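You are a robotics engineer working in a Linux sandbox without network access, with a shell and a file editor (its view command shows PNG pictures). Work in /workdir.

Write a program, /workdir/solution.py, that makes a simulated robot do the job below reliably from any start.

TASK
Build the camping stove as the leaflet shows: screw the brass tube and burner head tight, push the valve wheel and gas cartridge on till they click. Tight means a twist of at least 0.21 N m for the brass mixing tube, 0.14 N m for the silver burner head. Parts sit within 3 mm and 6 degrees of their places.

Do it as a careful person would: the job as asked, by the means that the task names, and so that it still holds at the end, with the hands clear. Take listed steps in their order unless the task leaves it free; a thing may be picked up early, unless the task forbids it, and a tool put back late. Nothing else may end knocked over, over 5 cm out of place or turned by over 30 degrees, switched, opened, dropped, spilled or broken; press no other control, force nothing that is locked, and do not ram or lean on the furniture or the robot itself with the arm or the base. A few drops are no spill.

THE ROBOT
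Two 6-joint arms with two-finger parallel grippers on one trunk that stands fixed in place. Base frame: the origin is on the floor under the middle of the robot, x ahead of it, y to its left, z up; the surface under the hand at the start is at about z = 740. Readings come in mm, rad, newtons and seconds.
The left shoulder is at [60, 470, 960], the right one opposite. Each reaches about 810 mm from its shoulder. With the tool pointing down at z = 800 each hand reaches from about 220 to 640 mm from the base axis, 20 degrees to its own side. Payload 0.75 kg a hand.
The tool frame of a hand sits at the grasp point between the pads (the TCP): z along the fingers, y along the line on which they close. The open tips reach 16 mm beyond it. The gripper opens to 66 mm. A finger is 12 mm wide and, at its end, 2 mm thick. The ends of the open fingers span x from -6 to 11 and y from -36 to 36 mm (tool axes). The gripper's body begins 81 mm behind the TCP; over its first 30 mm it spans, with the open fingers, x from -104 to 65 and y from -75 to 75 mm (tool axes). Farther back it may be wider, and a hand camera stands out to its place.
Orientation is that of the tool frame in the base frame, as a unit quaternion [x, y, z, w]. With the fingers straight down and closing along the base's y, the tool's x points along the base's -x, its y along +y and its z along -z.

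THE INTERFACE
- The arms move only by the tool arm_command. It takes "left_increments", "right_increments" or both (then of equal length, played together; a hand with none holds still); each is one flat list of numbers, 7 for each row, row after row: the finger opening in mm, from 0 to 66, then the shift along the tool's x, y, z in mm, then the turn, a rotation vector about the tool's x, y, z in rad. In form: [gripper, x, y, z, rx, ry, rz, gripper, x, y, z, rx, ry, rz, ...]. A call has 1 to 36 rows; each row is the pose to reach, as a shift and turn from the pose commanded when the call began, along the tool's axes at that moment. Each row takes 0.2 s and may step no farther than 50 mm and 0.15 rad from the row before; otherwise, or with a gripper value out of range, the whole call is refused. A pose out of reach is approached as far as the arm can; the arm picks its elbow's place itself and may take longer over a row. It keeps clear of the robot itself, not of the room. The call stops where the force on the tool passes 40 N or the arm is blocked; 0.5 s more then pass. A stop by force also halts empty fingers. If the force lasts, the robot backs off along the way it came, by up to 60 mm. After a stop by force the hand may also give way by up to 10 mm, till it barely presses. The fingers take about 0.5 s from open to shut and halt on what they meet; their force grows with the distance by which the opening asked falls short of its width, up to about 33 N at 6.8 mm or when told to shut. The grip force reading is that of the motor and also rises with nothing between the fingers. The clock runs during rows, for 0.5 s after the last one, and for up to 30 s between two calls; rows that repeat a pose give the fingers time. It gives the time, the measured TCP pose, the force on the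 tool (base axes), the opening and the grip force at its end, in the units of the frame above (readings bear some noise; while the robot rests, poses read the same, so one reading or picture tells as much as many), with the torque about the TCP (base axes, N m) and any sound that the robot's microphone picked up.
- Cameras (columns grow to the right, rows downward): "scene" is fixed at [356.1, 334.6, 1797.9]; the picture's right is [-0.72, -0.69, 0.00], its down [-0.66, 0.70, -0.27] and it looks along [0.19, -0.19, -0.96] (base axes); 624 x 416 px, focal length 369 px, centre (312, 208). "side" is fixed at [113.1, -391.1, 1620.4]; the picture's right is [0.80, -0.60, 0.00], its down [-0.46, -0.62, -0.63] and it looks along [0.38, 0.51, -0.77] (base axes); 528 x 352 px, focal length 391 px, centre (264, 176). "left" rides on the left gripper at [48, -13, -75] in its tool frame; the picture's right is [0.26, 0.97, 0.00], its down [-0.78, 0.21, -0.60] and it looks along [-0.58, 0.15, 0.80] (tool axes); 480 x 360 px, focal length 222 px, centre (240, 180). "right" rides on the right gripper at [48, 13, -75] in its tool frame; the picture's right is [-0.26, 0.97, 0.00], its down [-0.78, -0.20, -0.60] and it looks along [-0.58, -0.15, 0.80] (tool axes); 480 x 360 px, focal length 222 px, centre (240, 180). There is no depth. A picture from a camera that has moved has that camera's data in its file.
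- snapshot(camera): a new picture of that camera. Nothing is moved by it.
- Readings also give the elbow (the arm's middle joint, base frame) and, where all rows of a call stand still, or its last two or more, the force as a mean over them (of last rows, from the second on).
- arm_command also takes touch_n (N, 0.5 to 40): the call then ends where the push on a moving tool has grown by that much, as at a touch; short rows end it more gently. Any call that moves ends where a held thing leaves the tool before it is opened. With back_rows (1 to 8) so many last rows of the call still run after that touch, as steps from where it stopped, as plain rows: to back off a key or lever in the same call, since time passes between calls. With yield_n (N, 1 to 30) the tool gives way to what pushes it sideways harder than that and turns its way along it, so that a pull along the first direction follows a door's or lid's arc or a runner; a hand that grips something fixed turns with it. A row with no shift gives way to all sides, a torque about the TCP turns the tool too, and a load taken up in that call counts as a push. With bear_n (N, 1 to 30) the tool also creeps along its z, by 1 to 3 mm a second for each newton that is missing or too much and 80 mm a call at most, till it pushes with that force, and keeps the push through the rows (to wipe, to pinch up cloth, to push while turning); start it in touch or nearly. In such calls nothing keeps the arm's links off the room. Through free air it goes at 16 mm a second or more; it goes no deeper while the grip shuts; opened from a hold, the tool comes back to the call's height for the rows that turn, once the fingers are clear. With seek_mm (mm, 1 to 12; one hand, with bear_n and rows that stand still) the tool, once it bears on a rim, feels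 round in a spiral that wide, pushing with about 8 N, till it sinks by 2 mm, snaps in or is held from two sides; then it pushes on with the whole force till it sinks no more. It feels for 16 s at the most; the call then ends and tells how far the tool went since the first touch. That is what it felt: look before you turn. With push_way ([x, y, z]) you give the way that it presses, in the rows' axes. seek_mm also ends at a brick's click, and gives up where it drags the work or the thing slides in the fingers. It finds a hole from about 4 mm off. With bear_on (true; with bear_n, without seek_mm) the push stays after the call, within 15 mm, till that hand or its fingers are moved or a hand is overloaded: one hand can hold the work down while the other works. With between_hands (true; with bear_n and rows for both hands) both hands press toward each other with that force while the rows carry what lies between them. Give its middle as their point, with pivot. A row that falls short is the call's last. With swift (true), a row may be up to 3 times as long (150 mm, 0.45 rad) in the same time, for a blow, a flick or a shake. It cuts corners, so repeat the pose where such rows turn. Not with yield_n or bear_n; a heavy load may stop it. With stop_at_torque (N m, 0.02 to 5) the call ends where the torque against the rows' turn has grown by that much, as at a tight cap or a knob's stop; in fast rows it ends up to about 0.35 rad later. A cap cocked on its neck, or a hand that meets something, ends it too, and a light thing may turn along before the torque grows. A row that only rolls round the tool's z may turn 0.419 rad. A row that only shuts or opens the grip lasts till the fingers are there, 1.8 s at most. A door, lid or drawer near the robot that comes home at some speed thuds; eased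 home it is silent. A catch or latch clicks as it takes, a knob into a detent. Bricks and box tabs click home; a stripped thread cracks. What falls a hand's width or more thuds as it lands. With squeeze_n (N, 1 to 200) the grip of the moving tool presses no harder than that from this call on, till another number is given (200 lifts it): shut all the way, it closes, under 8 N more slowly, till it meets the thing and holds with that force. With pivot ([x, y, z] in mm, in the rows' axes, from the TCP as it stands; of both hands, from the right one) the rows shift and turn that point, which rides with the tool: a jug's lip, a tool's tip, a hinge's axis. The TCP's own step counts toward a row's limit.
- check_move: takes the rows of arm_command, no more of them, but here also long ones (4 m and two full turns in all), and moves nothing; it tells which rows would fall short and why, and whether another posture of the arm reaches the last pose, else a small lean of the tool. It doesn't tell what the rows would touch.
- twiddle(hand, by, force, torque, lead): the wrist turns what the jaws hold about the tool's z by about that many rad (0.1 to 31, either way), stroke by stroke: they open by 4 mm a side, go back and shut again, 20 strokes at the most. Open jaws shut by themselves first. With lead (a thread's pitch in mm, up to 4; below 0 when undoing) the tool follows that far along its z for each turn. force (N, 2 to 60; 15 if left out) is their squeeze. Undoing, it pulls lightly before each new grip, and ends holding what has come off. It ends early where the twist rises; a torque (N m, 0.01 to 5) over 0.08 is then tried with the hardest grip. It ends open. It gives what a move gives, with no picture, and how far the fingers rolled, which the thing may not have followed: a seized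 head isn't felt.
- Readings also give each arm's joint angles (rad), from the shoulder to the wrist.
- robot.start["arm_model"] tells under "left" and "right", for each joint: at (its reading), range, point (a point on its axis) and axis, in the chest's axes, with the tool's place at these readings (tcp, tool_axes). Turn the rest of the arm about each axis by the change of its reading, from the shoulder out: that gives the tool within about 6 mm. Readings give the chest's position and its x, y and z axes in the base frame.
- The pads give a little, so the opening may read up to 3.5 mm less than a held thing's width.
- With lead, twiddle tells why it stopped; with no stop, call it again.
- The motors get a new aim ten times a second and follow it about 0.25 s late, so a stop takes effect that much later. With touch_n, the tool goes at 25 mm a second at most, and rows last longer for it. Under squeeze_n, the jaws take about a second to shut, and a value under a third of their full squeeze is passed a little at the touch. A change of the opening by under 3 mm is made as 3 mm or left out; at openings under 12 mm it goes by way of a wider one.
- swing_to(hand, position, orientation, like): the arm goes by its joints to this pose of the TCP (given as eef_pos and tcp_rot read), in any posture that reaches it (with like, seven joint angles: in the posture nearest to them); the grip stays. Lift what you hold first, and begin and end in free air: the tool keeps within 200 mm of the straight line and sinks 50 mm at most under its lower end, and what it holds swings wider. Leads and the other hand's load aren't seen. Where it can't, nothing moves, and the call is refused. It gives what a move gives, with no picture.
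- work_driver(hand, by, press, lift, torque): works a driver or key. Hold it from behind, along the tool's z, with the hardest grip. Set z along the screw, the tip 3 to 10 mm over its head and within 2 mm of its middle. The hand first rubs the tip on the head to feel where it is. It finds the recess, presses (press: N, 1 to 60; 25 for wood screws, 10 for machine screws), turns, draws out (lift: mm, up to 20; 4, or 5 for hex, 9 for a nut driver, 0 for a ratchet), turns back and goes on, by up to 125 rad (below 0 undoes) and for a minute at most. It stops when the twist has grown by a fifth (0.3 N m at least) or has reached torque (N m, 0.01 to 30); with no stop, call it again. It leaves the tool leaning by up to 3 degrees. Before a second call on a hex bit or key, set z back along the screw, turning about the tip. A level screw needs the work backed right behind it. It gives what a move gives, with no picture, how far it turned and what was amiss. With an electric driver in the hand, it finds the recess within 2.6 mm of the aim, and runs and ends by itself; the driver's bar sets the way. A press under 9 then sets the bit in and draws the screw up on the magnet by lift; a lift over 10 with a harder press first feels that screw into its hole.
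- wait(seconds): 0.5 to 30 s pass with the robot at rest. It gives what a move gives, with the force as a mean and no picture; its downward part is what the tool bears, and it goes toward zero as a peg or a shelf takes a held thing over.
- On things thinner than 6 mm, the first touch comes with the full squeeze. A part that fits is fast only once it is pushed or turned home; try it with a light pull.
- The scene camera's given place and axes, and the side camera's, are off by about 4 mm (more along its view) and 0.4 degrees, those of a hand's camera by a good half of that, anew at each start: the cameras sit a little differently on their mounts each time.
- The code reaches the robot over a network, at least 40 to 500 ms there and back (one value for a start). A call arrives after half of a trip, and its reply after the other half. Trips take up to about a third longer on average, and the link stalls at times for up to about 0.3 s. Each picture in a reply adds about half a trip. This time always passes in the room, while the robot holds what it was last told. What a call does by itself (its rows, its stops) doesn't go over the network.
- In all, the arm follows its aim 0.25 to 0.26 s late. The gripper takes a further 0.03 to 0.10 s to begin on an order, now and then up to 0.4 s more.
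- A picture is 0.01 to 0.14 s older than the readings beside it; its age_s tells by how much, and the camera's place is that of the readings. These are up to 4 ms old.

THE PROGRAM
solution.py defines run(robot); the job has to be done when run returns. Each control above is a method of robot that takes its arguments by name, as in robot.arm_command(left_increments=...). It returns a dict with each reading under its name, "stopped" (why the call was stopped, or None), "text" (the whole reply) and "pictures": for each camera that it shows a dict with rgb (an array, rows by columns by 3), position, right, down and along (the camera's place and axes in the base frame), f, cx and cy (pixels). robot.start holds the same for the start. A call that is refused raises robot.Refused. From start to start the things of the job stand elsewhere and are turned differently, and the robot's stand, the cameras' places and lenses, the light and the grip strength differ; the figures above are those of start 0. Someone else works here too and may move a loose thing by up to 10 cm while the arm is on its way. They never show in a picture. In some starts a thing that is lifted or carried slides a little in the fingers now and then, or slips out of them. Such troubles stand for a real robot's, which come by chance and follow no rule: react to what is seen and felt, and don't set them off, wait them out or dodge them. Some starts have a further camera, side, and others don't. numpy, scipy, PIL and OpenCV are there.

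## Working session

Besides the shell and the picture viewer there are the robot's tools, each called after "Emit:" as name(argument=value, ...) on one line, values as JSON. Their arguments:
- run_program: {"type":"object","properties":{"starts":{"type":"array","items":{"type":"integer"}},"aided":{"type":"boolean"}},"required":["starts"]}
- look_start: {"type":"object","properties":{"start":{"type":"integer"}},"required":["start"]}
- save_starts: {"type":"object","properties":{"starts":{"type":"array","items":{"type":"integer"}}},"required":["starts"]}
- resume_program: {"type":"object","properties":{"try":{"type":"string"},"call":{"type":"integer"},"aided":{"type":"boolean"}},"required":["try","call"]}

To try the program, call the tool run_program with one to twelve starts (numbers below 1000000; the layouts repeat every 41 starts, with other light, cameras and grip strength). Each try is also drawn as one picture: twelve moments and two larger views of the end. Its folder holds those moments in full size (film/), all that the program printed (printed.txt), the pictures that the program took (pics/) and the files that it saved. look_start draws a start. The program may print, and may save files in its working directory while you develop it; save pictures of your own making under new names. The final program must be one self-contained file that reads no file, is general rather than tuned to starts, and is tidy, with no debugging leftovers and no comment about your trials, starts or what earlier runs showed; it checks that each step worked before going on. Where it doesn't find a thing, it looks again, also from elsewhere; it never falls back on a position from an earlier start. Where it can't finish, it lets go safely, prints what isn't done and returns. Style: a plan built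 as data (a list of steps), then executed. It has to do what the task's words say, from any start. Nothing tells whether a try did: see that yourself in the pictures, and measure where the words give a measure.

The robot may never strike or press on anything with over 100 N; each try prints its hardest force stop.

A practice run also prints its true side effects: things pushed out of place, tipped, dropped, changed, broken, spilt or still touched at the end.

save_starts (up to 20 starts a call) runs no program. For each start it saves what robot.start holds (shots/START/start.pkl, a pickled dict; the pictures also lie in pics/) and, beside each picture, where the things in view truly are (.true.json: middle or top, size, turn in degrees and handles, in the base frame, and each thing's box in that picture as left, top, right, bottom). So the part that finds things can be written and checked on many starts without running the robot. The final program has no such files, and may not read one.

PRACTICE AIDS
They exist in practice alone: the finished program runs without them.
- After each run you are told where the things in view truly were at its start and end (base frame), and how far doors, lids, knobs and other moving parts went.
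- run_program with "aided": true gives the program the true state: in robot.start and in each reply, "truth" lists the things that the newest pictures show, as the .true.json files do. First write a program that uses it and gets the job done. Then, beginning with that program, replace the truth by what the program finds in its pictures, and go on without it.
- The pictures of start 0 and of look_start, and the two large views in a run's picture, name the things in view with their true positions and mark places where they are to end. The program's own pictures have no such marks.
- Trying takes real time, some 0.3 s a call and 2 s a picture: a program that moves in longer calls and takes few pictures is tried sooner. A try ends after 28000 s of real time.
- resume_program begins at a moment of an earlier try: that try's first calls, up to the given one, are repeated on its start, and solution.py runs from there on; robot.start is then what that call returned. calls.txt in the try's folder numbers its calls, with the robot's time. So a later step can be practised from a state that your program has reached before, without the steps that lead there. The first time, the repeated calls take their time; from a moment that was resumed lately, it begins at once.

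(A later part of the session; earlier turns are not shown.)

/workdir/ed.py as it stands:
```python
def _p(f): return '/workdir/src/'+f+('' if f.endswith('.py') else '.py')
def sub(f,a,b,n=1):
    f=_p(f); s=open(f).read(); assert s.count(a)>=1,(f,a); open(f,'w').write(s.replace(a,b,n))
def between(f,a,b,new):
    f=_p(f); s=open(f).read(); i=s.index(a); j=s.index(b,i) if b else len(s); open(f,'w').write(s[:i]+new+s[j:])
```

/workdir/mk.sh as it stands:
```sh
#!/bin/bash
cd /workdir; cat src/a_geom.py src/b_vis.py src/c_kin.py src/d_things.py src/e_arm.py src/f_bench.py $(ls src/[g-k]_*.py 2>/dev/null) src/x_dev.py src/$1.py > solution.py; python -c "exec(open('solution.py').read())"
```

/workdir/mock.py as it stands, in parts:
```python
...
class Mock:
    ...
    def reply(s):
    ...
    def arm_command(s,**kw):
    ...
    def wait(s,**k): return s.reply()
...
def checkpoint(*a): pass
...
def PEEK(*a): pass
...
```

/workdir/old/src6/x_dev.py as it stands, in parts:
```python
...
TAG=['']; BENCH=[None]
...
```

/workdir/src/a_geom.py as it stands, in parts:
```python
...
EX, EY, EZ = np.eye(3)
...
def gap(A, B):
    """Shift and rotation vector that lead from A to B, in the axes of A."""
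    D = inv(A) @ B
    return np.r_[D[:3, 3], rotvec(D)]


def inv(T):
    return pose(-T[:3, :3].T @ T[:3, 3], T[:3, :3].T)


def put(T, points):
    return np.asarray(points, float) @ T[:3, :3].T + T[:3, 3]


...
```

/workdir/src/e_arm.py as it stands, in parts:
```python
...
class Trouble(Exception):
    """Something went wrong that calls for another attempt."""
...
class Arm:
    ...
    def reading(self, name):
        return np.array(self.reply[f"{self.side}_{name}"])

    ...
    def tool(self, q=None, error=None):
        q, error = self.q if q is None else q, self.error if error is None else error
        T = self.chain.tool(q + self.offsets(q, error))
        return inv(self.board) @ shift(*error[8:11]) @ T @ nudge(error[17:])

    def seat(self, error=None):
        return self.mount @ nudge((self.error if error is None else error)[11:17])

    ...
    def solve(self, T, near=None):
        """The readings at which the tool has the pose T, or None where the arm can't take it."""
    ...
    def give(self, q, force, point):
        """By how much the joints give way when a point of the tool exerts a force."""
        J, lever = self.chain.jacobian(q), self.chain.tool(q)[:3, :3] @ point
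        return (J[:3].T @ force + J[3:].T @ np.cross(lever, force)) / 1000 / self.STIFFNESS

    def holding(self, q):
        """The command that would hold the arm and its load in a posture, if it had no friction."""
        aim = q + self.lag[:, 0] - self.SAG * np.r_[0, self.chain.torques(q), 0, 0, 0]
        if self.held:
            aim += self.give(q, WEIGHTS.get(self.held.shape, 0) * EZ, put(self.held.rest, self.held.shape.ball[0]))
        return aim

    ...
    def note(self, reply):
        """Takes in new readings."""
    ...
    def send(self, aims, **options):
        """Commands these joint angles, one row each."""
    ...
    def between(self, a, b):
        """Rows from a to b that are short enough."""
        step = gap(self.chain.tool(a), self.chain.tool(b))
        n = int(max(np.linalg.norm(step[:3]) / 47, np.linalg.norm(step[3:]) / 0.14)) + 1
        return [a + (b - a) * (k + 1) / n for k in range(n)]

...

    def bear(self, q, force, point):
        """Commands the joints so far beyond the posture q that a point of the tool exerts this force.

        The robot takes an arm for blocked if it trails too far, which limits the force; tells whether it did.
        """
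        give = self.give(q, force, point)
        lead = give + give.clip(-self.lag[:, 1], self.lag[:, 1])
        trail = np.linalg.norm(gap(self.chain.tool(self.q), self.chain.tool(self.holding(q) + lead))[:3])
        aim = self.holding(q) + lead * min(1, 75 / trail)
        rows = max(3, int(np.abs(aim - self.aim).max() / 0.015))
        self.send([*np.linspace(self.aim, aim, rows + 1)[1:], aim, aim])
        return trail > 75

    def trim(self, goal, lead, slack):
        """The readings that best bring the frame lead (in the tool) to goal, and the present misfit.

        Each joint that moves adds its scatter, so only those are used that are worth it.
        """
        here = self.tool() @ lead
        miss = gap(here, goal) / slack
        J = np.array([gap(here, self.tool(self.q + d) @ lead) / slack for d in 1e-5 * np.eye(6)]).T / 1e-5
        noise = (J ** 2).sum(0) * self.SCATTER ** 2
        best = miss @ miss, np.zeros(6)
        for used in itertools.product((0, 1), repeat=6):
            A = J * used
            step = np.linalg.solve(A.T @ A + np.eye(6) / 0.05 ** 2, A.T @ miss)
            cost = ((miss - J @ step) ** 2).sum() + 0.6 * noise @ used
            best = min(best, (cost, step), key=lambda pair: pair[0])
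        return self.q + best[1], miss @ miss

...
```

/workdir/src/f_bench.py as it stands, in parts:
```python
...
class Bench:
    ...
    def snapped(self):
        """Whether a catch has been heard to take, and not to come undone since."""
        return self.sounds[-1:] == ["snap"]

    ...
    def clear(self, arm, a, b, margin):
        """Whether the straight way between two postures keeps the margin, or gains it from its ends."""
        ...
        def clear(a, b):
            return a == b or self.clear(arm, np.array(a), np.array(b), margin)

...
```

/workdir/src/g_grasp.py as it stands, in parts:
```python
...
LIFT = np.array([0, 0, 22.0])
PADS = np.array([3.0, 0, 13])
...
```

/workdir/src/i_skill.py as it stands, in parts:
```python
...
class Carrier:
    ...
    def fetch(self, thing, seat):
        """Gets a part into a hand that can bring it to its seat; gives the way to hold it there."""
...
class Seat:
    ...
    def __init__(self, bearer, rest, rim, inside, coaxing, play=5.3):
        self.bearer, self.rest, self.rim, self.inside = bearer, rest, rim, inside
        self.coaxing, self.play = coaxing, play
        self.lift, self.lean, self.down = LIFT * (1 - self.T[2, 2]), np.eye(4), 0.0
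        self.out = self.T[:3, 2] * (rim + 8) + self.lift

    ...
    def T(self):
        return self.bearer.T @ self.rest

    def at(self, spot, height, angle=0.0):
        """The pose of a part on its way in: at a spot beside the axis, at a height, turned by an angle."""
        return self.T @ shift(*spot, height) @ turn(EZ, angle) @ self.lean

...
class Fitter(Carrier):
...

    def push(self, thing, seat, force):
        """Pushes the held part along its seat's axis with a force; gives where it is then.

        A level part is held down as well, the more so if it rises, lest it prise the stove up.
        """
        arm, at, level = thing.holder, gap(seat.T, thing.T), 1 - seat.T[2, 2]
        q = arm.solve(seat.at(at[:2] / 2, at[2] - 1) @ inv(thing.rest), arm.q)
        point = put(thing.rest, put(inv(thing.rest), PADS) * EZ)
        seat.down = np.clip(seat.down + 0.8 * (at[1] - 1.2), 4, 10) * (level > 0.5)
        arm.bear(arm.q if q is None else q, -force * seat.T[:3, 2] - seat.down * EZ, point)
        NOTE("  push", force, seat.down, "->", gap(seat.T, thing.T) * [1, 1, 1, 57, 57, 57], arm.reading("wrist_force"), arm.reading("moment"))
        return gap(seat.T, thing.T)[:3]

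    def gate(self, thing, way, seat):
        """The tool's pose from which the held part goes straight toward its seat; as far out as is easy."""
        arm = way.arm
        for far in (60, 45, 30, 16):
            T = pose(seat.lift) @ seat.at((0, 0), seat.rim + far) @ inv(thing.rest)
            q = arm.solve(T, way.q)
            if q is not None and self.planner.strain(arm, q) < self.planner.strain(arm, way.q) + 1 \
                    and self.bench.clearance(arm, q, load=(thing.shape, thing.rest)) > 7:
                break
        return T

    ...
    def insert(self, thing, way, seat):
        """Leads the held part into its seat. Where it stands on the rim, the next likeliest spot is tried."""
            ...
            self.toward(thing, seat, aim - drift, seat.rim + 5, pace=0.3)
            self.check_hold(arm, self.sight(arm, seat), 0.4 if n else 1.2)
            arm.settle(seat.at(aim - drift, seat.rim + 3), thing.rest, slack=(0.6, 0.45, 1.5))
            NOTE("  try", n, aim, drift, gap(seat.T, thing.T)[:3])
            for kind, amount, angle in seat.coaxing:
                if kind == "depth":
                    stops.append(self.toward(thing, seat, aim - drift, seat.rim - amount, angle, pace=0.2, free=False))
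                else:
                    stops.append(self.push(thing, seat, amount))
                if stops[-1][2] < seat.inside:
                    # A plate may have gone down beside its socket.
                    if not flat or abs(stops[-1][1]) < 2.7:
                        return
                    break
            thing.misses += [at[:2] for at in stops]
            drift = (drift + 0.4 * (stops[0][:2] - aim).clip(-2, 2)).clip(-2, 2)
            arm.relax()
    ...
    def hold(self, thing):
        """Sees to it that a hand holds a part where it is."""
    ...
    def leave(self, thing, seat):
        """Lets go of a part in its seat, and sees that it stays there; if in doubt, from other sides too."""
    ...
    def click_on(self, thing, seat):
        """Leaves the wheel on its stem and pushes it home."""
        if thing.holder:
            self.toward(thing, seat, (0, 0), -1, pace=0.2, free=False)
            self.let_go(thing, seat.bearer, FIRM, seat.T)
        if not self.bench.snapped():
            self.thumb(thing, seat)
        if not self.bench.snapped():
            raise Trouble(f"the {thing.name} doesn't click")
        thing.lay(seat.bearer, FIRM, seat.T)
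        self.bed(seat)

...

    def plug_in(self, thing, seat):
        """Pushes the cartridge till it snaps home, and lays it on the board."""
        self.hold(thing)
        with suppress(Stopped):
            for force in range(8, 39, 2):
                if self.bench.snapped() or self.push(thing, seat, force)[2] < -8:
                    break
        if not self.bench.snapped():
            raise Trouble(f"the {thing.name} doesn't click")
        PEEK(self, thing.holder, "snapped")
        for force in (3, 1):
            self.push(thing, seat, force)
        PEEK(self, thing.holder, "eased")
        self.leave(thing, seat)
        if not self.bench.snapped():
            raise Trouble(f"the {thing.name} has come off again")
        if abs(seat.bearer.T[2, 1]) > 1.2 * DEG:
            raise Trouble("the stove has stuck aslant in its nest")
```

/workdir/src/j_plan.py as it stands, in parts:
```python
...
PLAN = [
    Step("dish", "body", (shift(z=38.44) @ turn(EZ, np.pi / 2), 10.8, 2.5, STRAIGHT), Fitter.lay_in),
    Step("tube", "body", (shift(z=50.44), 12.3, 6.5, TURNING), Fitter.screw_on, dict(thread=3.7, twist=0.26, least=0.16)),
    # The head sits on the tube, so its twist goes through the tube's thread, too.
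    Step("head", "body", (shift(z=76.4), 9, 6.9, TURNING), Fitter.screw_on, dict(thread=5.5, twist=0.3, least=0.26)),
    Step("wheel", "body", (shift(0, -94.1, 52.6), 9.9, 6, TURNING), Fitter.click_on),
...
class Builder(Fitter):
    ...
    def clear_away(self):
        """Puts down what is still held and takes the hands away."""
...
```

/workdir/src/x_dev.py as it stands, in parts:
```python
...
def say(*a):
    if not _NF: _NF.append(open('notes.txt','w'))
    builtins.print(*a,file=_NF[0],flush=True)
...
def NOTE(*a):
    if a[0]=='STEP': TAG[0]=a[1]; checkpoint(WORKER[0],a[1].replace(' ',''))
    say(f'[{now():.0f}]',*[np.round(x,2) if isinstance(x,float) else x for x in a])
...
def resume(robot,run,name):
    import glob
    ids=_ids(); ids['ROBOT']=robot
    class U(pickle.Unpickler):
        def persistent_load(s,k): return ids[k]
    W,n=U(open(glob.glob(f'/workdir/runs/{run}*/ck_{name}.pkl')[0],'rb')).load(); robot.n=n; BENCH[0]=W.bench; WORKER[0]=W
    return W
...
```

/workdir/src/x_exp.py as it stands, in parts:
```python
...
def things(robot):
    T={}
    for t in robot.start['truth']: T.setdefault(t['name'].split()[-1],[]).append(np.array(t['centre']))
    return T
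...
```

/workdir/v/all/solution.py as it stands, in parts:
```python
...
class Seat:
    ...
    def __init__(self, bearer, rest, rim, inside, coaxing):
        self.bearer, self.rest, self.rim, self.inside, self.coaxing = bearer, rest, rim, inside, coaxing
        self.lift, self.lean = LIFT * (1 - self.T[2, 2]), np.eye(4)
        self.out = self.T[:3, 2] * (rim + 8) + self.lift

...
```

```bash
cd /workdir; cat > /tmp/e.py <<'E'
from ed import *
sub('i_skill','''        seat.down = np.clip(seat.down + 0.8 * (at[1] - 1.2), 4, 10) * (level > 0.5)
''','''        seat.down = 3.5 * (level > 0.5)
''')
E
python /tmp/e.py; cat > src/e20.py <<'E'
def main(robot):
    W=resume(robot,'041_start449','cartridge'); B=W.bench; TAG[0]='cartridge'
    step=PLAN[-1]; th=W.things['cartridge']; seat=W.seat(step)
    way=W.fetch(th,seat); B.sounds.clear(); W.insert(th,way,seat); arm=th.holder
    checkpoint(W,'inside')
    try:
        for F in range(8,25,2):
            W.push(th,seat,F)
            if B.snapped(): break
    except Stopped as t: NOTE('EXP',t)
    PEEK(W,arm,'ramp'); checkpoint(W,'ramped')
    way_=arm.tool()[:3,:3].T@-seat.T[:3,2]
    for bn in (22,30,30):
        r=robot.arm_command(right_increments=[0,0,0,0,0,0,0]*12,bear_n=bn,push_way=way_.tolist()); arm.note(r)
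        NOTE('bear_n',bn,gap(seat.T,th.T)*[1,1,1,57,57,57],arm.reading('wrist_force'),arm.reading('moment'),r['stopped']); say(r['text'])
        r=robot.wait(seconds=1); arm.note(r); NOTE('after',gap(seat.T,th.T)*[1,1,1,57,57,57],arm.reading('wrist_force'))
    PEEK(W,arm,'end')
E
./mk.sh e20
```

```text
(no output)
```

Emit:
resume_program(try="041_start449", call=105)

```text
start 449: the program ran to its end; ended at 386 s after 44 calls; force stops 2, the hardest at 40 N; side effects: stove can is still touched; picture: runs/042_start449/film.png
truly, at the start (base frame, mm): black slotted dish middle [498.0, -377.0, 763.0], turned 116.0 degrees; steel pot arm middle [473.0, 339.0, 789.0], turned 0.0 degrees; steel pot arm middle [473.0, 289.0, 789.0], turned 0.0 degrees; steel pot arm middle [473.0, 239.0, 789.0], turned 0.0 degrees; gold wind petal middle [608.0, 374.0, 784.0], turned 0.0 degrees; gold wind petal middle [608.0, 334.0, 784.0], turned 0.0 degrees; gold wind petal middle [608.0, 294.0, 784.0], turned 0.0 degrees; gold wind petal middle [608.0, 254.0, 784.0], turned 0.0 degrees; gold wind petal middle [608.0, 214.0, 784.0], turned 0.0 degrees; gold wind petal middle [608.0, 174.0, 784.0], turned 0.0 degrees; brass mixing tube middle [427.0, -253.0, 772.0], turned 127.0 degrees; silver burner head middle [456.0, -35.0, 762.0], turned -53.0 degrees; black valve wheel middle [601.0, -240.0, 763.0], turned -155.0 degrees; blue gas cartridge middle [673.0, -183.0, 787.0], turned -180.0 degrees; orange stove body middle [558.0, 17.0, 786.0], turned -90.0 degrees; stove board middle [558.0, -10.0, 753.0], turned -90.0 degrees
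truly, at the end (base frame, mm): black slotted dish middle [493.0, -390.0, 763.0], turned 121.0 degrees; steel pot arm middle [409.0, 322.0, 789.0], turned 5.0 degrees; steel pot arm middle [414.0, 272.0, 789.0], turned 5.0 degrees; steel pot arm middle [418.0, 222.0, 789.0], turned 5.0 degrees; gold wind petal middle [541.0, 365.0, 784.0], turned 5.0 degrees; gold wind petal middle [544.0, 325.0, 784.0], turned 5.0 degrees; gold wind petal middle [547.0, 285.0, 784.0], turned 5.0 degrees; gold wind petal middle [551.0, 245.0, 784.0], turned 5.0 degrees; gold wind petal middle [554.0, 205.0, 784.0], turned 5.0 degrees; gold wind petal middle [557.0, 166.0, 784.0], turned 5.0 degrees; brass mixing tube middle [412.0, -272.0, 772.0], turned 132.0 degrees; silver burner head middle [426.0, -50.0, 762.0], turned -49.0 degrees; black valve wheel middle [611.0, -241.0, 763.0], turned -153.0 degrees; blue gas cartridge middle [550.0, -165.0, 788.0], turned 20.0 degrees; stove board middle [522.0, -20.0, 753.0], turned -85.0 degrees; orange stove body middle [520.0, 6.0, 787.0], turned -85.0 degrees
```

```bash
cd /workdir; grep -v "^  r \|^left\|^chest\|^right_\(tcp\|finger\|gripper\|elbow\|joint\)" runs/042_start449/notes.txt | cut -c1-260 | tail -n +8 | head -60
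```

```text
[337]   flex -0.12 -0.06 [  3.7   2.2 -11. ] [  86.05 -247.46  140.13] 567.32
[338]   flex 0.03 0.02 [ 4.9  2.1 -0.8] [  92.56 -245.94  143.39] 567.32
[342]   flex 0.01 0.2 [2.6 1.4 0.9] [  81.16 -249.67   85.38] 544.08
[351]   toward [0. 0.] 18.3 -> [ 2.23  1.95 20.96  0.19 -0.07  0.49] [-10.8  -6.3   4. ]
[353]   toward [0. 0.] 13.3 -> [ 1.99  1.86 14.44  0.18 -0.32  0.01] [-10.8  -6.6   3. ]
[358]   try 0 [0. 0.] [0. 0.] [ 0.1   0.41 10.55]
[360]   toward [0. 0.] 5.3 -> [ 1.56  0.96  4.88 -0.07  0.07  0.33] [-9.4 -7.5  3.4]
CHECKPOINT inside call 132
[361]   push 8 3.5 -> [-0.05  1.26  2.69 -0.07  0.47  0.39] [ -1.  -10.1   2.3] [-0.06  0.33  0.05]
[363]   push 10 3.5 -> [ 0.35  0.81  2.09 -0.1   0.29  0.4 ] [ -8.2 -14.9   4.7] [-0.41  0.22  0.09]
[364]   push 12 3.5 -> [ 0.24  0.72  1.62 -0.22  0.39  0.48] [-12.2 -21.5   2.2] [ 0.1  -0.05  0.  ]
[366]   push 14 3.5 -> [0.34 1.78 0.87 0.01 0.33 0.32] [-11.1 -21.8   1.9] [ 0.1  -0.33  0.07]
[368]   push 16 3.5 -> [ 0.47  1.62  0.67 -0.14  0.31  0.33] [-12.6 -24.3   0.5] [ 0.14 -0.2  -0.03]
[370]   push 18 3.5 -> [ 0.68  2.14  0.31 -0.23  0.52  0.42] [ -4.6 -21.5   1.9] [-0.14  0.37  0.17]
[371]   push 20 3.5 -> [ 0.77  2.16  0.22 -0.22  0.52  0.44] [ -6.8 -22.7   1.4] [0.   0.19 0.13]
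[373]   push 22 3.5 -> [ 0.69  2.05  0.04 -0.29  0.62  0.51] [ -9.9 -25.5   0. ] [0.2  0.07 0.07]
[374]   push 24 3.5 -> [ 0.81  2.05 -0.07 -0.29  0.63  0.51] [ -8.1 -24.4  -0.1] [0.16 0.02 0.08]
[374] peek ramp can [0.11 2.86 0.07 0.14 1.01] body [ 0.85  0.05  0.6   0.09 -0.47  0.19] gap 64.3 33.1 tool [  -0.55 -215.92   41.85]
CHECKPOINT ramped call 142
  !! call 143 arm_command t=376.7 ['stopped in row 4 (right hand): the arm was blocked; the commanded pose is now the measured one']
[377] bear_n 22 [ 0.95  0.9  -0.35 -0.83  0.89  0.24] [ 0.2  1.4 -2.2] [-0.01 -0.38 -0.08] stopped in row 4 (right hand): the arm was blocked; the commanded pose is now the measured one
time_s: 376.7
right_eef_pos: [534.6, -176.1, 795.1]
right_wrist_force: [0.2, 1.4, -2.2]
right_mean force: [-11.71, -26.1, 0.38]
right_moment: [-0.01, -0.38, -0.08]
right joints allow a turn about the tool's z of: [4.363, -1.745]
stops so far: 1
stopped in row 4 (right hand): the arm was blocked; the commanded pose is now the measured one
[378] after [ 1.19  0.66 -0.29 -0.74  0.82  0.42] [ 5.4  2.5 -1.7]
  !! call 145 arm_command t=380.7 ['stopped in row 9 (right hand): the force on the tool passed its limit at 40 N (the readings are from after the stop); the commanded pose is now the measured one']
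[381] bear_n 30 [ 6.22 -7.33 -2.33 -4.49  3.72  0.36] [6.  3.5 2.7] [-0.32  0.13  0.03] stopped in row 9 (right hand): the force on the tool passed its limit at 40 N (the readings are from after the stop); the commanded pose is now the measured one
time_s: 380.7
right_eef_pos: [544.6, -172.7, 793.3]
right_wrist_force: [6.0, 3.5, 2.7]
right_mean force: [-16.94, -15.64, 6.06]
right_moment: [-0.32, 0.13, 0.03]
right joints allow a turn about the tool's z of: [4.189, -1.745]
stops so far: 2, the hardest at 40 N
stopped in row 9 (right hand): the force on the tool passed its limit at 40 N (the readings are from after the stop); the commanded pose is now the measured one
[382] after [ 6.08 -7.24 -2.36 -4.44  3.71  0.5 ] [7.9 4.6 1.6]
  !! call 147 arm_command t=384.3 ['stopped in row 7 (right hand): the force on the tool passed its limit at 40 N (the readings are from after the stop); the commanded pose is now the measured one']
[384] bear_n 30 [  8.43 -11.92  -2.48  -7.01   5.48  -0.02] [7.6 4.3 4.3] [-0.37  0.12  0.03] stopped in row 7 (right hand): the force on the tool passed its limit at 40 N (the readings are from after the stop); the commanded pose is now the measured one
time_s: 384.3
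right_eef_pos: [549.8, -171.3, 793.1]
right_wrist_force: [7.6, 4.3, 4.3]
right_mean force: [-14.58, -12.74, 6.44]
right_moment: [-0.37, 0.12, 0.03]
right joints allow a turn about the tool's z of: [4.189, -1.745]
stops so far: 3, the hardest at 40 N
stopped in row 7 (right hand): the force on the tool passed its limit at 40 N (the readings are from after the stop); the commanded pose is now the measured one
[386] after [  8.04 -11.92  -2.36  -7.02   5.64   0.06] [6.2 4.  3.2]
[386] peek end can [ 1.45 -0.33 -3.86 -0.72  9.22] body [-0.14  0.87 -0.31 -0.06  0.11  0.54] gap 64.5 33.1 tool [  15.4  -211.87   39.59]
real 146.28168909899978 cpu 8.601208755 {'calls': 134.57016521299374, 'pics': 3.7293610669948976} calls 149 pics 7
```

View /workdir/runs/042_start449/film.png

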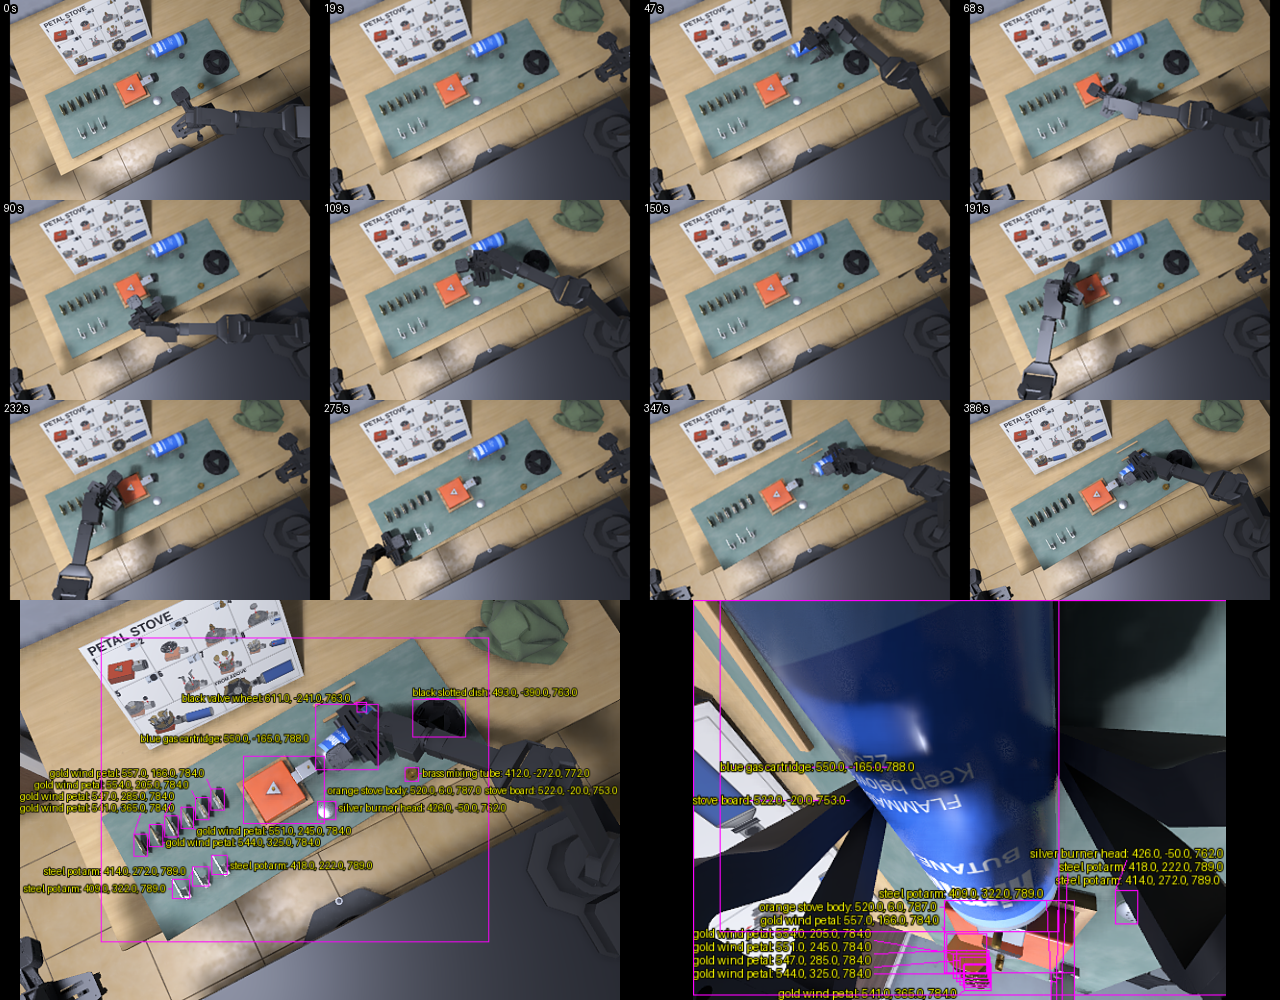

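```bash
cd /workdir; cat > src/e20.py <<'E'
def main(robot):
    W=resume(robot,'042_start449','ramped'); B=W.bench; TAG[0]='cartridge'
    step=PLAN[-1]; th=W.things['cartridge']; seat=W.seat(step); arm=th.holder
    def aimfor(F):
        at=gap(seat.T,th.T); q=arm.solve(seat.at(at[:2]/2,at[2]-1)@inv(th.rest),arm.q); point=put(th.rest,put(inv(th.rest),PADS)*EZ)
        g=arm.give(q,-F*seat.T[:3,2]-3.5*EZ,point); return arm.holding(q)+g+g.clip(-arm.lag[:,1],arm.lag[:,1])
    for F,n in ((23,1),(26,1),(26,2),(30,1),(30,2),(35,2),(35,4)):
        try:
            W.push(th,seat,15); lo=arm.aim; hi=aimfor(F)
            NOTE('pulse',F,n,np.linalg.norm(gap(arm.chain.tool(arm.q),arm.chain.tool(hi))[:3]),len(arm.between(lo,hi)))
            arm.send(arm.between(lo,hi)+[hi]*(n-1)+arm.between(hi,lo))
        except Stopped as t: NOTE('EXP',str(t)[:90])
        NOTE('  ->',gap(seat.T,th.T)*[1,1,1,57,57,57],arm.reading('wrist_force'),B.sounds)
        PEEK(W,arm,'pulse')
E
./mk.sh e20
```

```text
(no output)
```

Emit:
resume_program(try="042_start449", call=142)

```text
start 449: the program ran to its end; ended at 404 s after 21 calls; force stops 0; side effects: stove can is still touched; picture: runs/043_start449/film.png
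truly, at the start (base frame, mm): black slotted dish middle [498.0, -377.0, 763.0], turned 116.0 degrees; steel pot arm middle [473.0, 339.0, 789.0], turned 0.0 degrees; steel pot arm middle [473.0, 289.0, 789.0], turned 0.0 degrees; steel pot arm middle [473.0, 239.0, 789.0], turned 0.0 degrees; gold wind petal middle [608.0, 374.0, 784.0], turned 0.0 degrees; gold wind petal middle [608.0, 334.0, 784.0], turned 0.0 degrees; gold wind petal middle [608.0, 294.0, 784.0], turned 0.0 degrees; gold wind petal middle [608.0, 254.0, 784.0], turned 0.0 degrees; gold wind petal middle [608.0, 214.0, 784.0], turned 0.0 degrees; gold wind petal middle [608.0, 174.0, 784.0], turned 0.0 degrees; brass mixing tube middle [427.0, -253.0, 772.0], turned 127.0 degrees; silver burner head middle [456.0, -35.0, 762.0], turned -53.0 degrees; black valve wheel middle [601.0, -240.0, 763.0], turned -155.0 degrees; blue gas cartridge middle [673.0, -183.0, 787.0], turned -180.0 degrees; orange stove body middle [558.0, 17.0, 786.0], turned -90.0 degrees; stove board middle [558.0, -10.0, 753.0], turned -90.0 degrees
truly, at the end (base frame, mm): black slotted dish middle [493.0, -390.0, 763.0], turned 121.0 degrees; steel pot arm middle [409.0, 322.0, 789.0], turned 5.0 degrees; steel pot arm middle [413.0, 273.0, 789.0], turned 5.0 degrees; steel pot arm middle [418.0, 223.0, 789.0], turned 5.0 degrees; gold wind petal middle [541.0, 365.0, 784.0], turned 5.0 degrees; gold wind petal middle [544.0, 325.0, 784.0], turned 5.0 degrees; gold wind petal middle [547.0, 286.0, 784.0], turned 5.0 degrees; gold wind petal middle [551.0, 246.0, 784.0], turned 5.0 degrees; gold wind petal middle [554.0, 206.0, 784.0], turned 5.0 degrees; gold wind petal middle [557.0, 166.0, 784.0], turned 5.0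 degrees; brass mixing tube middle [412.0, -272.0, 772.0], turned 132.0 degrees; silver burner head middle [426.0, -50.0, 762.0], turned -49.0 degrees; black valve wheel middle [585.0, -245.0, 763.0], turned -151.0 degrees; blue gas cartridge middle [536.0, -165.0, 790.0], turned 63.0 degrees; stove board middle [521.0, -20.0, 753.0], turned -85.0 degrees; orange stove body middle [520.0, 7.0, 789.0], turned -85.0 degrees
```

```bash
cd /workdir; grep -v "^  r " runs/043_start449/notes.txt | cut -c1-200 | head -60
```

```text
[376]   push 15 3.5 -> [ 0.57  2.38 -0.65 -0.12  0.84  0.53] [-10.  -22.    0.3] [ 0.24 -0.2   0.05]
[376] pulse 23 1 100.71 1
[377]   -> [ 0.66  2.95 -1.15  0.06  0.93  0.55] [ -1.6 -16.2   2.9] []
[377] peek pulse can [-0.19  4.01 -0.98  0.65  1.4 ] body [ 0.26  0.16  1.01 -0.44 -0.43  0.42] gap 64.3 32.7 tool [  -0.19 -214.88   42.14]
[380]   push 15 3.5 -> [ 0.97  2.47 -1.23 -0.11  0.84  0.72] [ -8.3 -21.3   2.7] [0.14 0.08 0.08]
[380] pulse 26 1 113.06 1
  !! call 147 arm_command t=381.2 ['stopped in row 2 (right hand): the arm was blocked; the commanded pose is now the measured one']
[381] EXP the right hand was stopped: stopped in row 2 (right hand): the arm was blocked; the comman
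[381]   -> [ 0.8   2.46 -1.13 -0.17  0.77  0.41] [-7.  -2.9 -1. ] []
[381] peek pulse can [-0.35  4.07 -0.94  0.71  1.4 ] body [ 0.49  0.09  1.   -0.52 -0.4   0.35] gap 64.3 32.6 tool [  -0.3  -214.87   42.06]
[385]   push 15 3.5 -> [ 1.01  2.64 -1.43 -0.07  0.88  0.66] [ -1.4 -17.2   5.9] [-0.42  0.42  0.24]
[385] pulse 26 2 113.13 1
  !! call 150 arm_command t=385.8 ['stopped in row 3 (right hand): the arm was blocked; the commanded pose is now the measured one']
[386] EXP the right hand was stopped: stopped in row 3 (right hand): the arm was blocked; the comman
[386]   -> [ 1.15  2.64 -1.31 -0.02  0.84  0.57] [-6.3 -2.  -0.4] []
[386] peek pulse can [ 0.07  4.03 -1.1   0.75  1.44] body [ 0.74  0.52  1.21 -0.91 -0.33  0.29] gap 64.3 33.1 tool [   0.14 -214.71   41.96]
[389]   push 15 3.5 -> [ 1.13  2.5  -1.51 -0.16  0.8   0.62] [ -6.2 -19.9   4.4] [-0.16 -0.16  0.08]
[389] pulse 30 1 129.37 2
  !! call 153 arm_command t=390.3 ['stopped in row 3 (right hand): the arm was blocked; the commanded pose is now the measured one']
[390] EXP the right hand was stopped: stopped in row 3 (right hand): the arm was blocked; the comman
[390]   -> [ 1.45  2.76 -2.01  0.05  0.74  0.53] [-0.5  0.3  0.6] []
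[390] peek pulse can [ 0.16  4.53 -1.71  1.03  1.46] body [ 0.94  0.33  0.99 -1.19 -0.24  0.15] gap 64.3 33.1 tool [   0.29 -214.02   41.97]
[394]   push 15 3.5 -> [ 1.48  2.27 -2.31 -0.24  0.6   0.47] [ -9.4 -21.1   5.6] [-0.43 -0.35  0.03]
[394] pulse 30 2 129.48 2
  !! call 156 arm_command t=394.8 ['stopped in row 3 (right hand): the arm was blocked; the commanded pose is now the measured one']
[395] EXP the right hand was stopped: stopped in row 3 (right hand): the arm was blocked; the comman
[395]   -> [ 1.67  3.59 -3.82  0.11  0.75  0.57] [-0.6  0.4 -0.7] []
[395] peek pulse can [ 0.22  5.64 -3.42  1.24  1.56] body [ 1.16  0.07  1.64 -1.33 -0.6   0.21] gap 64.3 33.1 tool [   0.51 -212.22   42.69]
[398]   push 15 3.5 -> [ 1.72  3.24 -4.02 -0.14  0.56  0.62] [ -5.  -19.    2.4] [ 0.19 -0.47  0.02]
[398] pulse 35 2 150.14 2
  !! call 159 arm_command t=399.3 ['heard: snap', 'stopped in row 3 (right hand): the arm was blocked; the commanded pose is now the measured one']
[399] EXP the right hand was stopped: stopped in row 3 (right hand): the arm was blocked; the comman
[399]   -> [ 1.71  3.28 -4.75 -0.01  0.44  0.6 ] [ 4.6  2.2 -0.6] ['snap']
[399] peek pulse can [ 0.06  5.52 -4.27  1.22  1.35] body [ 0.87  0.48  1.8  -1.29 -0.23 -0.01] gap 64.3 33.2 tool [   0.01 -211.27   42.59]
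[403]   push 15 3.5 -> [ 1.37  3.64 -5.    0.09  0.48  0.48] [ -6.2 -20.3   4.9] [-0.22 -0.31  0.  ]
[403] pulse 35 4 150.11 2
  !! call 162 arm_command t=403.9 ['stopped in row 3 (right hand): the arm was blocked; the commanded pose is now the measured one']
[404] EXP the right hand was stopped: stopped in row 3 (right hand): the arm was blocked; the comman
[404]   -> [ 1.08  3.47 -4.74  0.13  0.38  0.13] [-4.8 -1.4 -1.1] ['snap']
[404] peek pulse can [-0.37  5.39 -4.22  1.18  1.2 ] body [ 0.59  0.21  1.49 -1.27 -0.35  0.09] gap 64.3 33.0 tool [  -0.67 -211.29   42.55]
real 83.27636306399654 cpu 5.329531655 {'calls': 73.31659537999803, 'pics': 5.068969466985436} calls 163 pics 7
```

```bash
cd /workdir; cat > /tmp/e.py <<'E'
from ed import *
between('e_arm','    def bear(self','    def trim(self','''    def bear(self, q, force, point):
        """Commands the joints so far beyond the posture q that a point of the tool exerts this force.

        The robot takes an arm that trails far for blocked, so the rest of a great force is put on only briefly.
        """
        give = self.give(q, force, point)
        lead = give + give.clip(-self.lag[:, 1], self.lag[:, 1])
        peak = self.holding(q) + lead
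        trail = np.linalg.norm(gap(self.chain.tool(self.q), self.chain.tool(peak))[:3])
        aim = peak - lead * max(0, 1 - 66 / trail)
        rows = max(3, int(np.abs(aim - self.aim).max() / 0.015))
        brief = [*self.between(aim, peak), peak, *self.between(peak, aim)] if trail > 66 else []
        self.send([*np.linspace(self.aim, aim, rows + 1)[1:], aim, *brief, aim])

''')
between('i_skill','    def push(self','    def gate(self','''    def push(self, thing, seat, force, down=0.0):
        """Pushes the held part along its seat's axis with a force, and down with another; gives where it is then."""
        arm, at = thing.holder, gap(seat.T, thing.T)
        q = arm.solve(seat.at(at[:2] / 2, at[2] - 1) @ inv(thing.rest), arm.q)
        point = put(thing.rest, put(inv(thing.rest), PADS) * EZ)
        arm.bear(arm.q if q is None else q, -force * seat.T[:3, 2] - down * EZ, point)
        NOTE("  push", force, down, "->", gap(seat.T, thing.T) * [1, 1, 1, 57, 57, 57], arm.reading("wrist_force"), arm.reading("moment"))
        return gap(seat.T, thing.T)[:3]

''')
sub('i_skill','self.lift, self.lean, self.down = LIFT * (1 - self.T[2, 2]), np.eye(4), 0.0','self.lift, self.lean = LIFT * (1 - self.T[2, 2]), np.eye(4)')
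sub('i_skill','stops.append(self.push(thing, seat, amount))','stops.append(self.push(thing, seat, amount, seat.lift[2] / 7))')
between('i_skill','    def plug_in(self','        if not self.bench.snapped():\n            raise Trouble(f"the {thing.name} has come','''    def plug_in(self, thing, seat):
        """Pushes the cartridge till it snaps home, and lays it on the board.

        It is held down meanwhile, or it would prise the stove up out of its nest.
        """
        self.hold(thing)
        for force in (8, 11, 14, 16, 19, 23, 27, 31, 35, 39, 43):
            if self.bench.snapped() or gap(seat.T, thing.T)[2] < -10:
                break
            with suppress(Stopped):
                self.push(thing, seat, force, max(3.5, force / 4))
        if not self.bench.snapped():
            raise Trouble(f"the {thing.name} doesn't click")
        PEEK(self, thing.holder, "snapped")
        for force, down in ((2, 12), (0, 12), (0, 4)):
            self.push(thing, seat, force, down)
        PEEK(self, thing.holder, "eased")
        self.leave(thing, seat)
''')
E
python /tmp/e.py; cat > src/e20.py <<'E'
def main(robot):
    W=resume(robot,'042_start449','inside'); B=W.bench; TAG[0]='cartridge'
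    step=PLAN[-1]; th=W.things['cartridge']; seat=W.seat(step); arm=th.holder
    W.plug_in(th,seat); NOTE('AGAIN'); W.plug_in(th,seat); W.clear_away()
E
./mk.sh e20
```

```text
(no output)
```

Emit:
resume_program(try="042_start449", call=132)

```text
start 449: the program ran to its end; ended at 495 s after 96 calls; force stops 0; side effects: none; picture: runs/044_start449/film.png
truly, at the start (base frame, mm): black slotted dish middle [498.0, -377.0, 763.0], turned 116.0 degrees; steel pot arm middle [473.0, 339.0, 789.0], turned 0.0 degrees; steel pot arm middle [473.0, 289.0, 789.0], turned 0.0 degrees; steel pot arm middle [473.0, 239.0, 789.0], turned 0.0 degrees; gold wind petal middle [608.0, 374.0, 784.0], turned 0.0 degrees; gold wind petal middle [608.0, 334.0, 784.0], turned 0.0 degrees; gold wind petal middle [608.0, 294.0, 784.0], turned 0.0 degrees; gold wind petal middle [608.0, 254.0, 784.0], turned 0.0 degrees; gold wind petal middle [608.0, 214.0, 784.0], turned 0.0 degrees; gold wind petal middle [608.0, 174.0, 784.0], turned 0.0 degrees; brass mixing tube middle [427.0, -253.0, 772.0], turned 127.0 degrees; silver burner head middle [456.0, -35.0, 762.0], turned -53.0 degrees; black valve wheel middle [601.0, -240.0, 763.0], turned -155.0 degrees; blue gas cartridge middle [673.0, -183.0, 787.0], turned -180.0 degrees; orange stove body middle [558.0, 17.0, 786.0], turned -90.0 degrees; stove board middle [558.0, -10.0, 753.0], turned -90.0 degrees
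truly, at the end (base frame, mm): black slotted dish middle [493.0, -390.0, 763.0], turned 121.0 degrees; steel pot arm middle [409.0, 322.0, 789.0], turned 5.0 degrees; steel pot arm middle [413.0, 272.0, 789.0], turned 5.0 degrees; steel pot arm middle [418.0, 222.0, 789.0], turned 5.0 degrees; gold wind petal middle [541.0, 365.0, 784.0], turned 5.0 degrees; gold wind petal middle [544.0, 325.0, 784.0], turned 5.0 degrees; gold wind petal middle [547.0, 285.0, 784.0], turned 5.0 degrees; gold wind petal middle [551.0, 245.0, 784.0], turned 5.0 degrees; gold wind petal middle [554.0, 205.0, 784.0], turned 5.0 degrees; gold wind petal middle [557.0, 166.0, 784.0], turned 5.0 degrees; brass mixing tube middle [412.0, -272.0, 772.0], turned 132.0 degrees; silver burner head middle [426.0, -50.0, 762.0], turned -49.0 degrees; black valve wheel middle [584.0, -245.0, 763.0], turned -150.0 degrees; blue gas cartridge middle [534.0, -167.0, 787.0], turned 6.0 degrees
```

```bash
cd /workdir; grep -v "^  r \|step" runs/044_start449/notes.txt | cut -c1-170 | head -60
```

```text
[361]   push 8 3.5 -> [-0.15  1.24  2.78 -0.07  0.47  0.37] [-0.6 -9.4  1.7] [-0.1   0.32  0.04]
[363]   push 11 3.5 -> [-0.    0.96  2.05 -0.17  0.35  0.37] [ -7.5 -17.1   3.5] [-0.11  0.34  0.07]
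[364]   push 14 3.5 -> [ 0.04  1.43  1.25 -0.13  0.41  0.48] [-11.1 -21.6   0.9] [0.17 0.   0.02]
[367]   push 16 4.0 -> [0.33 2.01 0.47 0.08 0.42 0.42] [ -7.1 -20.4   0.9] [-0.02  0.24  0.1 ]
  !! call 137 arm_command t=368.8 ['stopped in row 8 (right hand): the arm was blocked; the commanded pose is now the measured one']
  !! call 138 arm_command t=371.6 ['stopped in row 11 (right hand): the arm was blocked; the commanded pose is now the measured one']
  !! call 139 arm_command t=374.4 ['stopped in row 11 (right hand): the arm was blocked; the commanded pose is now the measured one']
  !! call 140 arm_command t=377.2 ['stopped in row 11 (right hand): the arm was blocked; the commanded pose is now the measured one']
  !! call 141 arm_command t=380.0 ['stopped in row 11 (right hand): the arm was blocked; the commanded pose is now the measured one']
  !! call 142 arm_command t=382.7 ['heard: snap', 'stopped in row 11 (right hand): the arm was blocked; the commanded pose is now the measured one']
[383] peek snapped can [-0.16  0.98 -2.97 -0.13  1.08] body [ 0.54  0.39 -0.05  0.65 -0.47  0.31] gap 64.3 32.3 tool [  -0.6  -212.56   40.26]
[385]   push 2 12 -> [ 1.07  0.47 -3.42 -0.22  0.36  0.52] [ 3.5 -0.6 18.5] [0.12 0.35 0.15]
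[387]   push 0 12 -> [ 0.91  0.4  -3.39 -0.2   0.42  0.46] [ 1.   1.6 16.8] [-0.11 -0.49 -0.06]
[389]   push 0 4 -> [ 0.9   0.37 -3.39 -0.28  0.36  0.42] [-1.7 -0.1  7.9] [-0.08 -0.6   0.01]
[389] peek eased can [-0.34  0.71 -2.85 -0.27  1.01] body [ 0.41  0.32 -0.22  0.76 -0.42  0.3 ] gap 64.3 32.7 tool [  -0.92 -212.58   40.15]
[392] peek open can [-0.03  1.03 -2.99 -0.18  0.92] body [ 0.42  2.75  0.32 -0.2  -0.36  0.49] gap 65.9 0.1 tool [  -1.04 -212.97   39.55]
[427] seated cartridge [-0.43  0.23  0.05 -0.    0.23  0.  ] [0.31 0.17] 0.82
[427] judged cartridge [-0.43  0.23  0.05 -0.    0.23  0.  ] 1
[427] AGAIN
[444] pick right cartridge gap 64.3 off [ 0.25 -0.33  0.05 -0.04 -0.27 -0.01]
[444] peek snapped can [-0.12 -0.09 -1.39  0.07  0.41] body [ 0.43  1.02 -0.42 -0.15 -0.07 -0.36] gap 64.3 32.5 tool [  -0.29 -212.23   35.79]
[447]   push 2 12 -> [-0.06 -0.26 -0.41 -0.08  0.29 -0.08] [ 0.6 -1.8 14.6] [-0.16  0.11 -0.01]
[449]   push 0 12 -> [ 0.07 -0.23 -0.44 -0.06  0.2  -0.07] [-2.1 -2.1 14.4] [ 0.03 -0.2   0.1 ]
[450]   push 0 4 -> [-0.13 -0.38 -0.59 -0.15  0.09 -0.07] [8.2 5.9 3.4] [-0.04  0.5   0.08]
[450] peek eased can [-0.29 -0.05 -1.5   0.13  0.39] body [ 0.49  1.08 -0.23 -0.13 -0.06 -0.45] gap 64.3 32.9 tool [  -0.49 -212.1    35.7 ]
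[454] peek open can [-0.21  0.06 -1.48  0.17  0.3 ] body [ 0.39  2.39 -0.4  -0.32 -0.74  0.13] gap 65.9 0.0 tool [  -0.26 -212.14   36.19]
[485] seated cartridge [-0.35  0.08 -0.01 -0.13  0.15  0.  ] [0.17 0.18] 0.82
[485] judged cartridge [-0.35  0.08 -0.01 -0.13  0.15  0.  ] 1
real 249.9252997700023 cpu 9.242089176 {'calls': 234.58614888195734, 'pics': 6.616877770997235} calls 228 pics 11
```

```bash
cd /workdir; cat > /tmp/e.py <<'E'
from ed import *
sub('e_arm','''        brief = [*self.between(aim, peak), peak, *self.between(peak, aim)] if trail > 66 else []
        self.send([*np.linspace(self.aim, aim, rows + 1)[1:], aim, *brief, aim])
''','''        self.send([*np.linspace(self.aim, aim, rows + 1)[1:], aim, aim])
        if trail > 66:
            peak = aim + (peak - aim) * min(1, 135 / (trail - 66))
            self.send([peak, peak, aim, aim], swift=True)
''')
sub('i_skill','(8, 11, 14, 16, 19, 23, 27, 31, 35, 39, 43)','(8, 11, 14, *range(17, 46, 4))')
E
python /tmp/e.py; cat > src/e20.py <<'E'
def main(robot):
    W=resume(robot,'042_start449','inside'); B=W.bench; TAG[0]='cartridge'
    step=PLAN[-1]; th=W.things['cartridge']; seat=W.seat(step); arm=th.holder
    for force in (8, 11, 14, *range(17, 46, 4)):
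        try: W.push(th, seat, force, max(3.5, force / 4))
        except Stopped as t: NOTE('EXP',force,gap(seat.T,th.T)*[1,1,1,57,57,57],arm.reply.get('right_mean force'),B.sounds)
    PEEK(W,arm,'end')
    for force, down in ((2, 12), (0, 4)): W.push(th, seat, force, down)
    PEEK(W,arm,'eased')
E
./mk.sh e20
```

```text
(no output)
```

Emit:
resume_program(try="042_start449", call=132)

```text
start 449: the program ran to its end; ended at 397 s after 23 calls; force stops 0; side effects: stove can is still touched; picture: runs/045_start449/film.png
truly, at the start (base frame, mm): black slotted dish middle [498.0, -377.0, 763.0], turned 116.0 degrees; steel pot arm middle [473.0, 339.0, 789.0], turned 0.0 degrees; steel pot arm middle [473.0, 289.0, 789.0], turned 0.0 degrees; steel pot arm middle [473.0, 239.0, 789.0], turned 0.0 degrees; gold wind petal middle [608.0, 374.0, 784.0], turned 0.0 degrees; gold wind petal middle [608.0, 334.0, 784.0], turned 0.0 degrees; gold wind petal middle [608.0, 294.0, 784.0], turned 0.0 degrees; gold wind petal middle [608.0, 254.0, 784.0], turned 0.0 degrees; gold wind petal middle [608.0, 214.0, 784.0], turned 0.0 degrees; gold wind petal middle [608.0, 174.0, 784.0], turned 0.0 degrees; brass mixing tube middle [427.0, -253.0, 772.0], turned 127.0 degrees; silver burner head middle [456.0, -35.0, 762.0], turned -53.0 degrees; black valve wheel middle [601.0, -240.0, 763.0], turned -155.0 degrees; blue gas cartridge middle [673.0, -183.0, 787.0], turned -180.0 degrees; orange stove body middle [558.0, 17.0, 786.0], turned -90.0 degrees; stove board middle [558.0, -10.0, 753.0], turned -90.0 degrees
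truly, at the end (base frame, mm): black slotted dish middle [493.0, -390.0, 763.0], turned 121.0 degrees; steel pot arm middle [409.0, 322.0, 789.0], turned 5.0 degrees; steel pot arm middle [413.0, 272.0, 789.0], turned 5.0 degrees; steel pot arm middle [418.0, 223.0, 789.0], turned 5.0 degrees; gold wind petal middle [541.0, 365.0, 784.0], turned 5.0 degrees; gold wind petal middle [544.0, 325.0, 784.0], turned 5.0 degrees; gold wind petal middle [547.0, 285.0, 784.0], turned 5.0 degrees; gold wind petal middle [551.0, 245.0, 784.0], turned 5.0 degrees; gold wind petal middle [554.0, 206.0, 784.0], turned 5.0 degrees; gold wind petal middle [557.0, 166.0, 784.0], turned 5.0 degrees; brass mixing tube middle [412.0, -272.0, 772.0], turned 132.0 degrees; silver burner head middle [426.0, -50.0, 762.0], turned -49.0 degrees; blue gas cartridge middle [534.0, -165.0, 787.0], turned 5.0 degrees; stove board middle [521.0, -20.0, 753.0], turned -85.0 degrees; orange stove body middle [520.0, 6.0, 787.0], turned -86.0 degrees; stove leaflet middle [851.0, 55.0, 873.0], turned -90.0 degrees
```

```bash
cd /workdir; grep -v "^  r \|step" runs/045_start449/notes.txt | cut -c1-170 | head -60
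```

```text
[361]   push 8 3.5 -> [-0.15  1.24  2.78 -0.07  0.47  0.37] [-0.6 -9.4  1.7] [-0.1   0.32  0.04]
[363]   push 11 3.5 -> [-0.07  1.25  2.27 -0.13  0.38  0.4 ] [ -8.4 -17.2   3.3] [-0.14  0.21  0.06]
[364]   push 14 3.5 -> [-0.03  2.    0.75 -0.2   0.56  0.48] [ -7.4 -19.    2. ] [-0.2   0.23  0.17]
[368]   push 17 4.25 -> [ 0.17  2.25  0.36 -0.11  0.51  0.4 ] [-10.5 -21.7   0.6] [-0.08 -0.37  0.14]
  !! call 139 arm_command t=370.5 ['stopped in row 3 (right hand): the arm was blocked; the commanded pose is now the measured one']
[370] EXP 21 [ 0.17  1.99  0.26 -0.09  0.47  0.13] None []
  !! call 141 arm_command t=374.1 ['stopped in row 3 (right hand): the arm was blocked; the commanded pose is now the measured one']
[374] EXP 25 [ 0.5   1.92 -0.53  0.1   0.59  0.36] None []
  !! call 143 arm_command t=377.7 ['stopped in row 3 (right hand): the arm was blocked; the commanded pose is now the measured one']
[378] EXP 29 [ 0.38  1.36 -0.69 -0.12  0.6   0.31] None []
  !! call 145 arm_command t=381.3 ['stopped in row 3 (right hand): the arm was blocked; the commanded pose is now the measured one']
[381] EXP 33 [ 0.81  1.27 -2.68 -0.    0.56  0.33] None []
  !! call 147 arm_command t=385.0 ['heard: snap', 'stopped in row 3 (right hand): the arm was blocked; the commanded pose is now the measured one']
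[385] EXP 37 [ 0.37  1.87 -4.65  0.45  0.56  0.44] None ['snap']
  !! call 149 arm_command t=388.6 ['stopped in row 3 (right hand): the arm was blocked; the commanded pose is now the measured one']
[389] EXP 41 [ 0.47  1.29 -5.15  0.25  0.43 -0.31] None ['snap']
  !! call 151 arm_command t=392.1 ['stopped in row 3 (right hand): the arm was blocked; the commanded pose is now the measured one']
[392] EXP 45 [ 1.38  1.09 -6.72  0.69  0.01  0.43] None ['snap']
[392] peek end can [-0.09  1.09 -4.1  -0.1   0.58] body [ 0.93  0.38  0.21  0.58 -0.64  0.21] gap 64.5 32.9 tool [  -1.04 -209.34   39.18]
[395]   push 2 12 -> [ 0.96 -0.28 -6.32  0.07 -0.26 -0.37] [-1.5 -3.7 13.3] [ 0.33 -0.85 -0.33]
[396]   push 0 4 -> [ 0.85 -0.49 -6.31  0.   -0.27 -0.44] [9.4 5.5 6.1] [ 0.02  0.21 -0.08]
[396] peek eased can [-0.88  0.44 -3.67 -0.28  0.46] body [ 0.52  0.48  0.17  0.55 -0.17 -0.15] gap 64.3 33.0 tool [  -1.95 -209.66   38.84]
real 110.9128374810025 cpu 1.874461696 {'calls': 107.76558057100192, 'pics': 1.6803877420024946} calls 155 pics 2
```

```bash
cd /workdir; python - <<'E'
from ed import *
sub('e_arm','[peak, peak, aim, aim], swift','[peak, peak, peak, aim, aim], swift')
E
./mk.sh e14
```

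```text
(no output)
```

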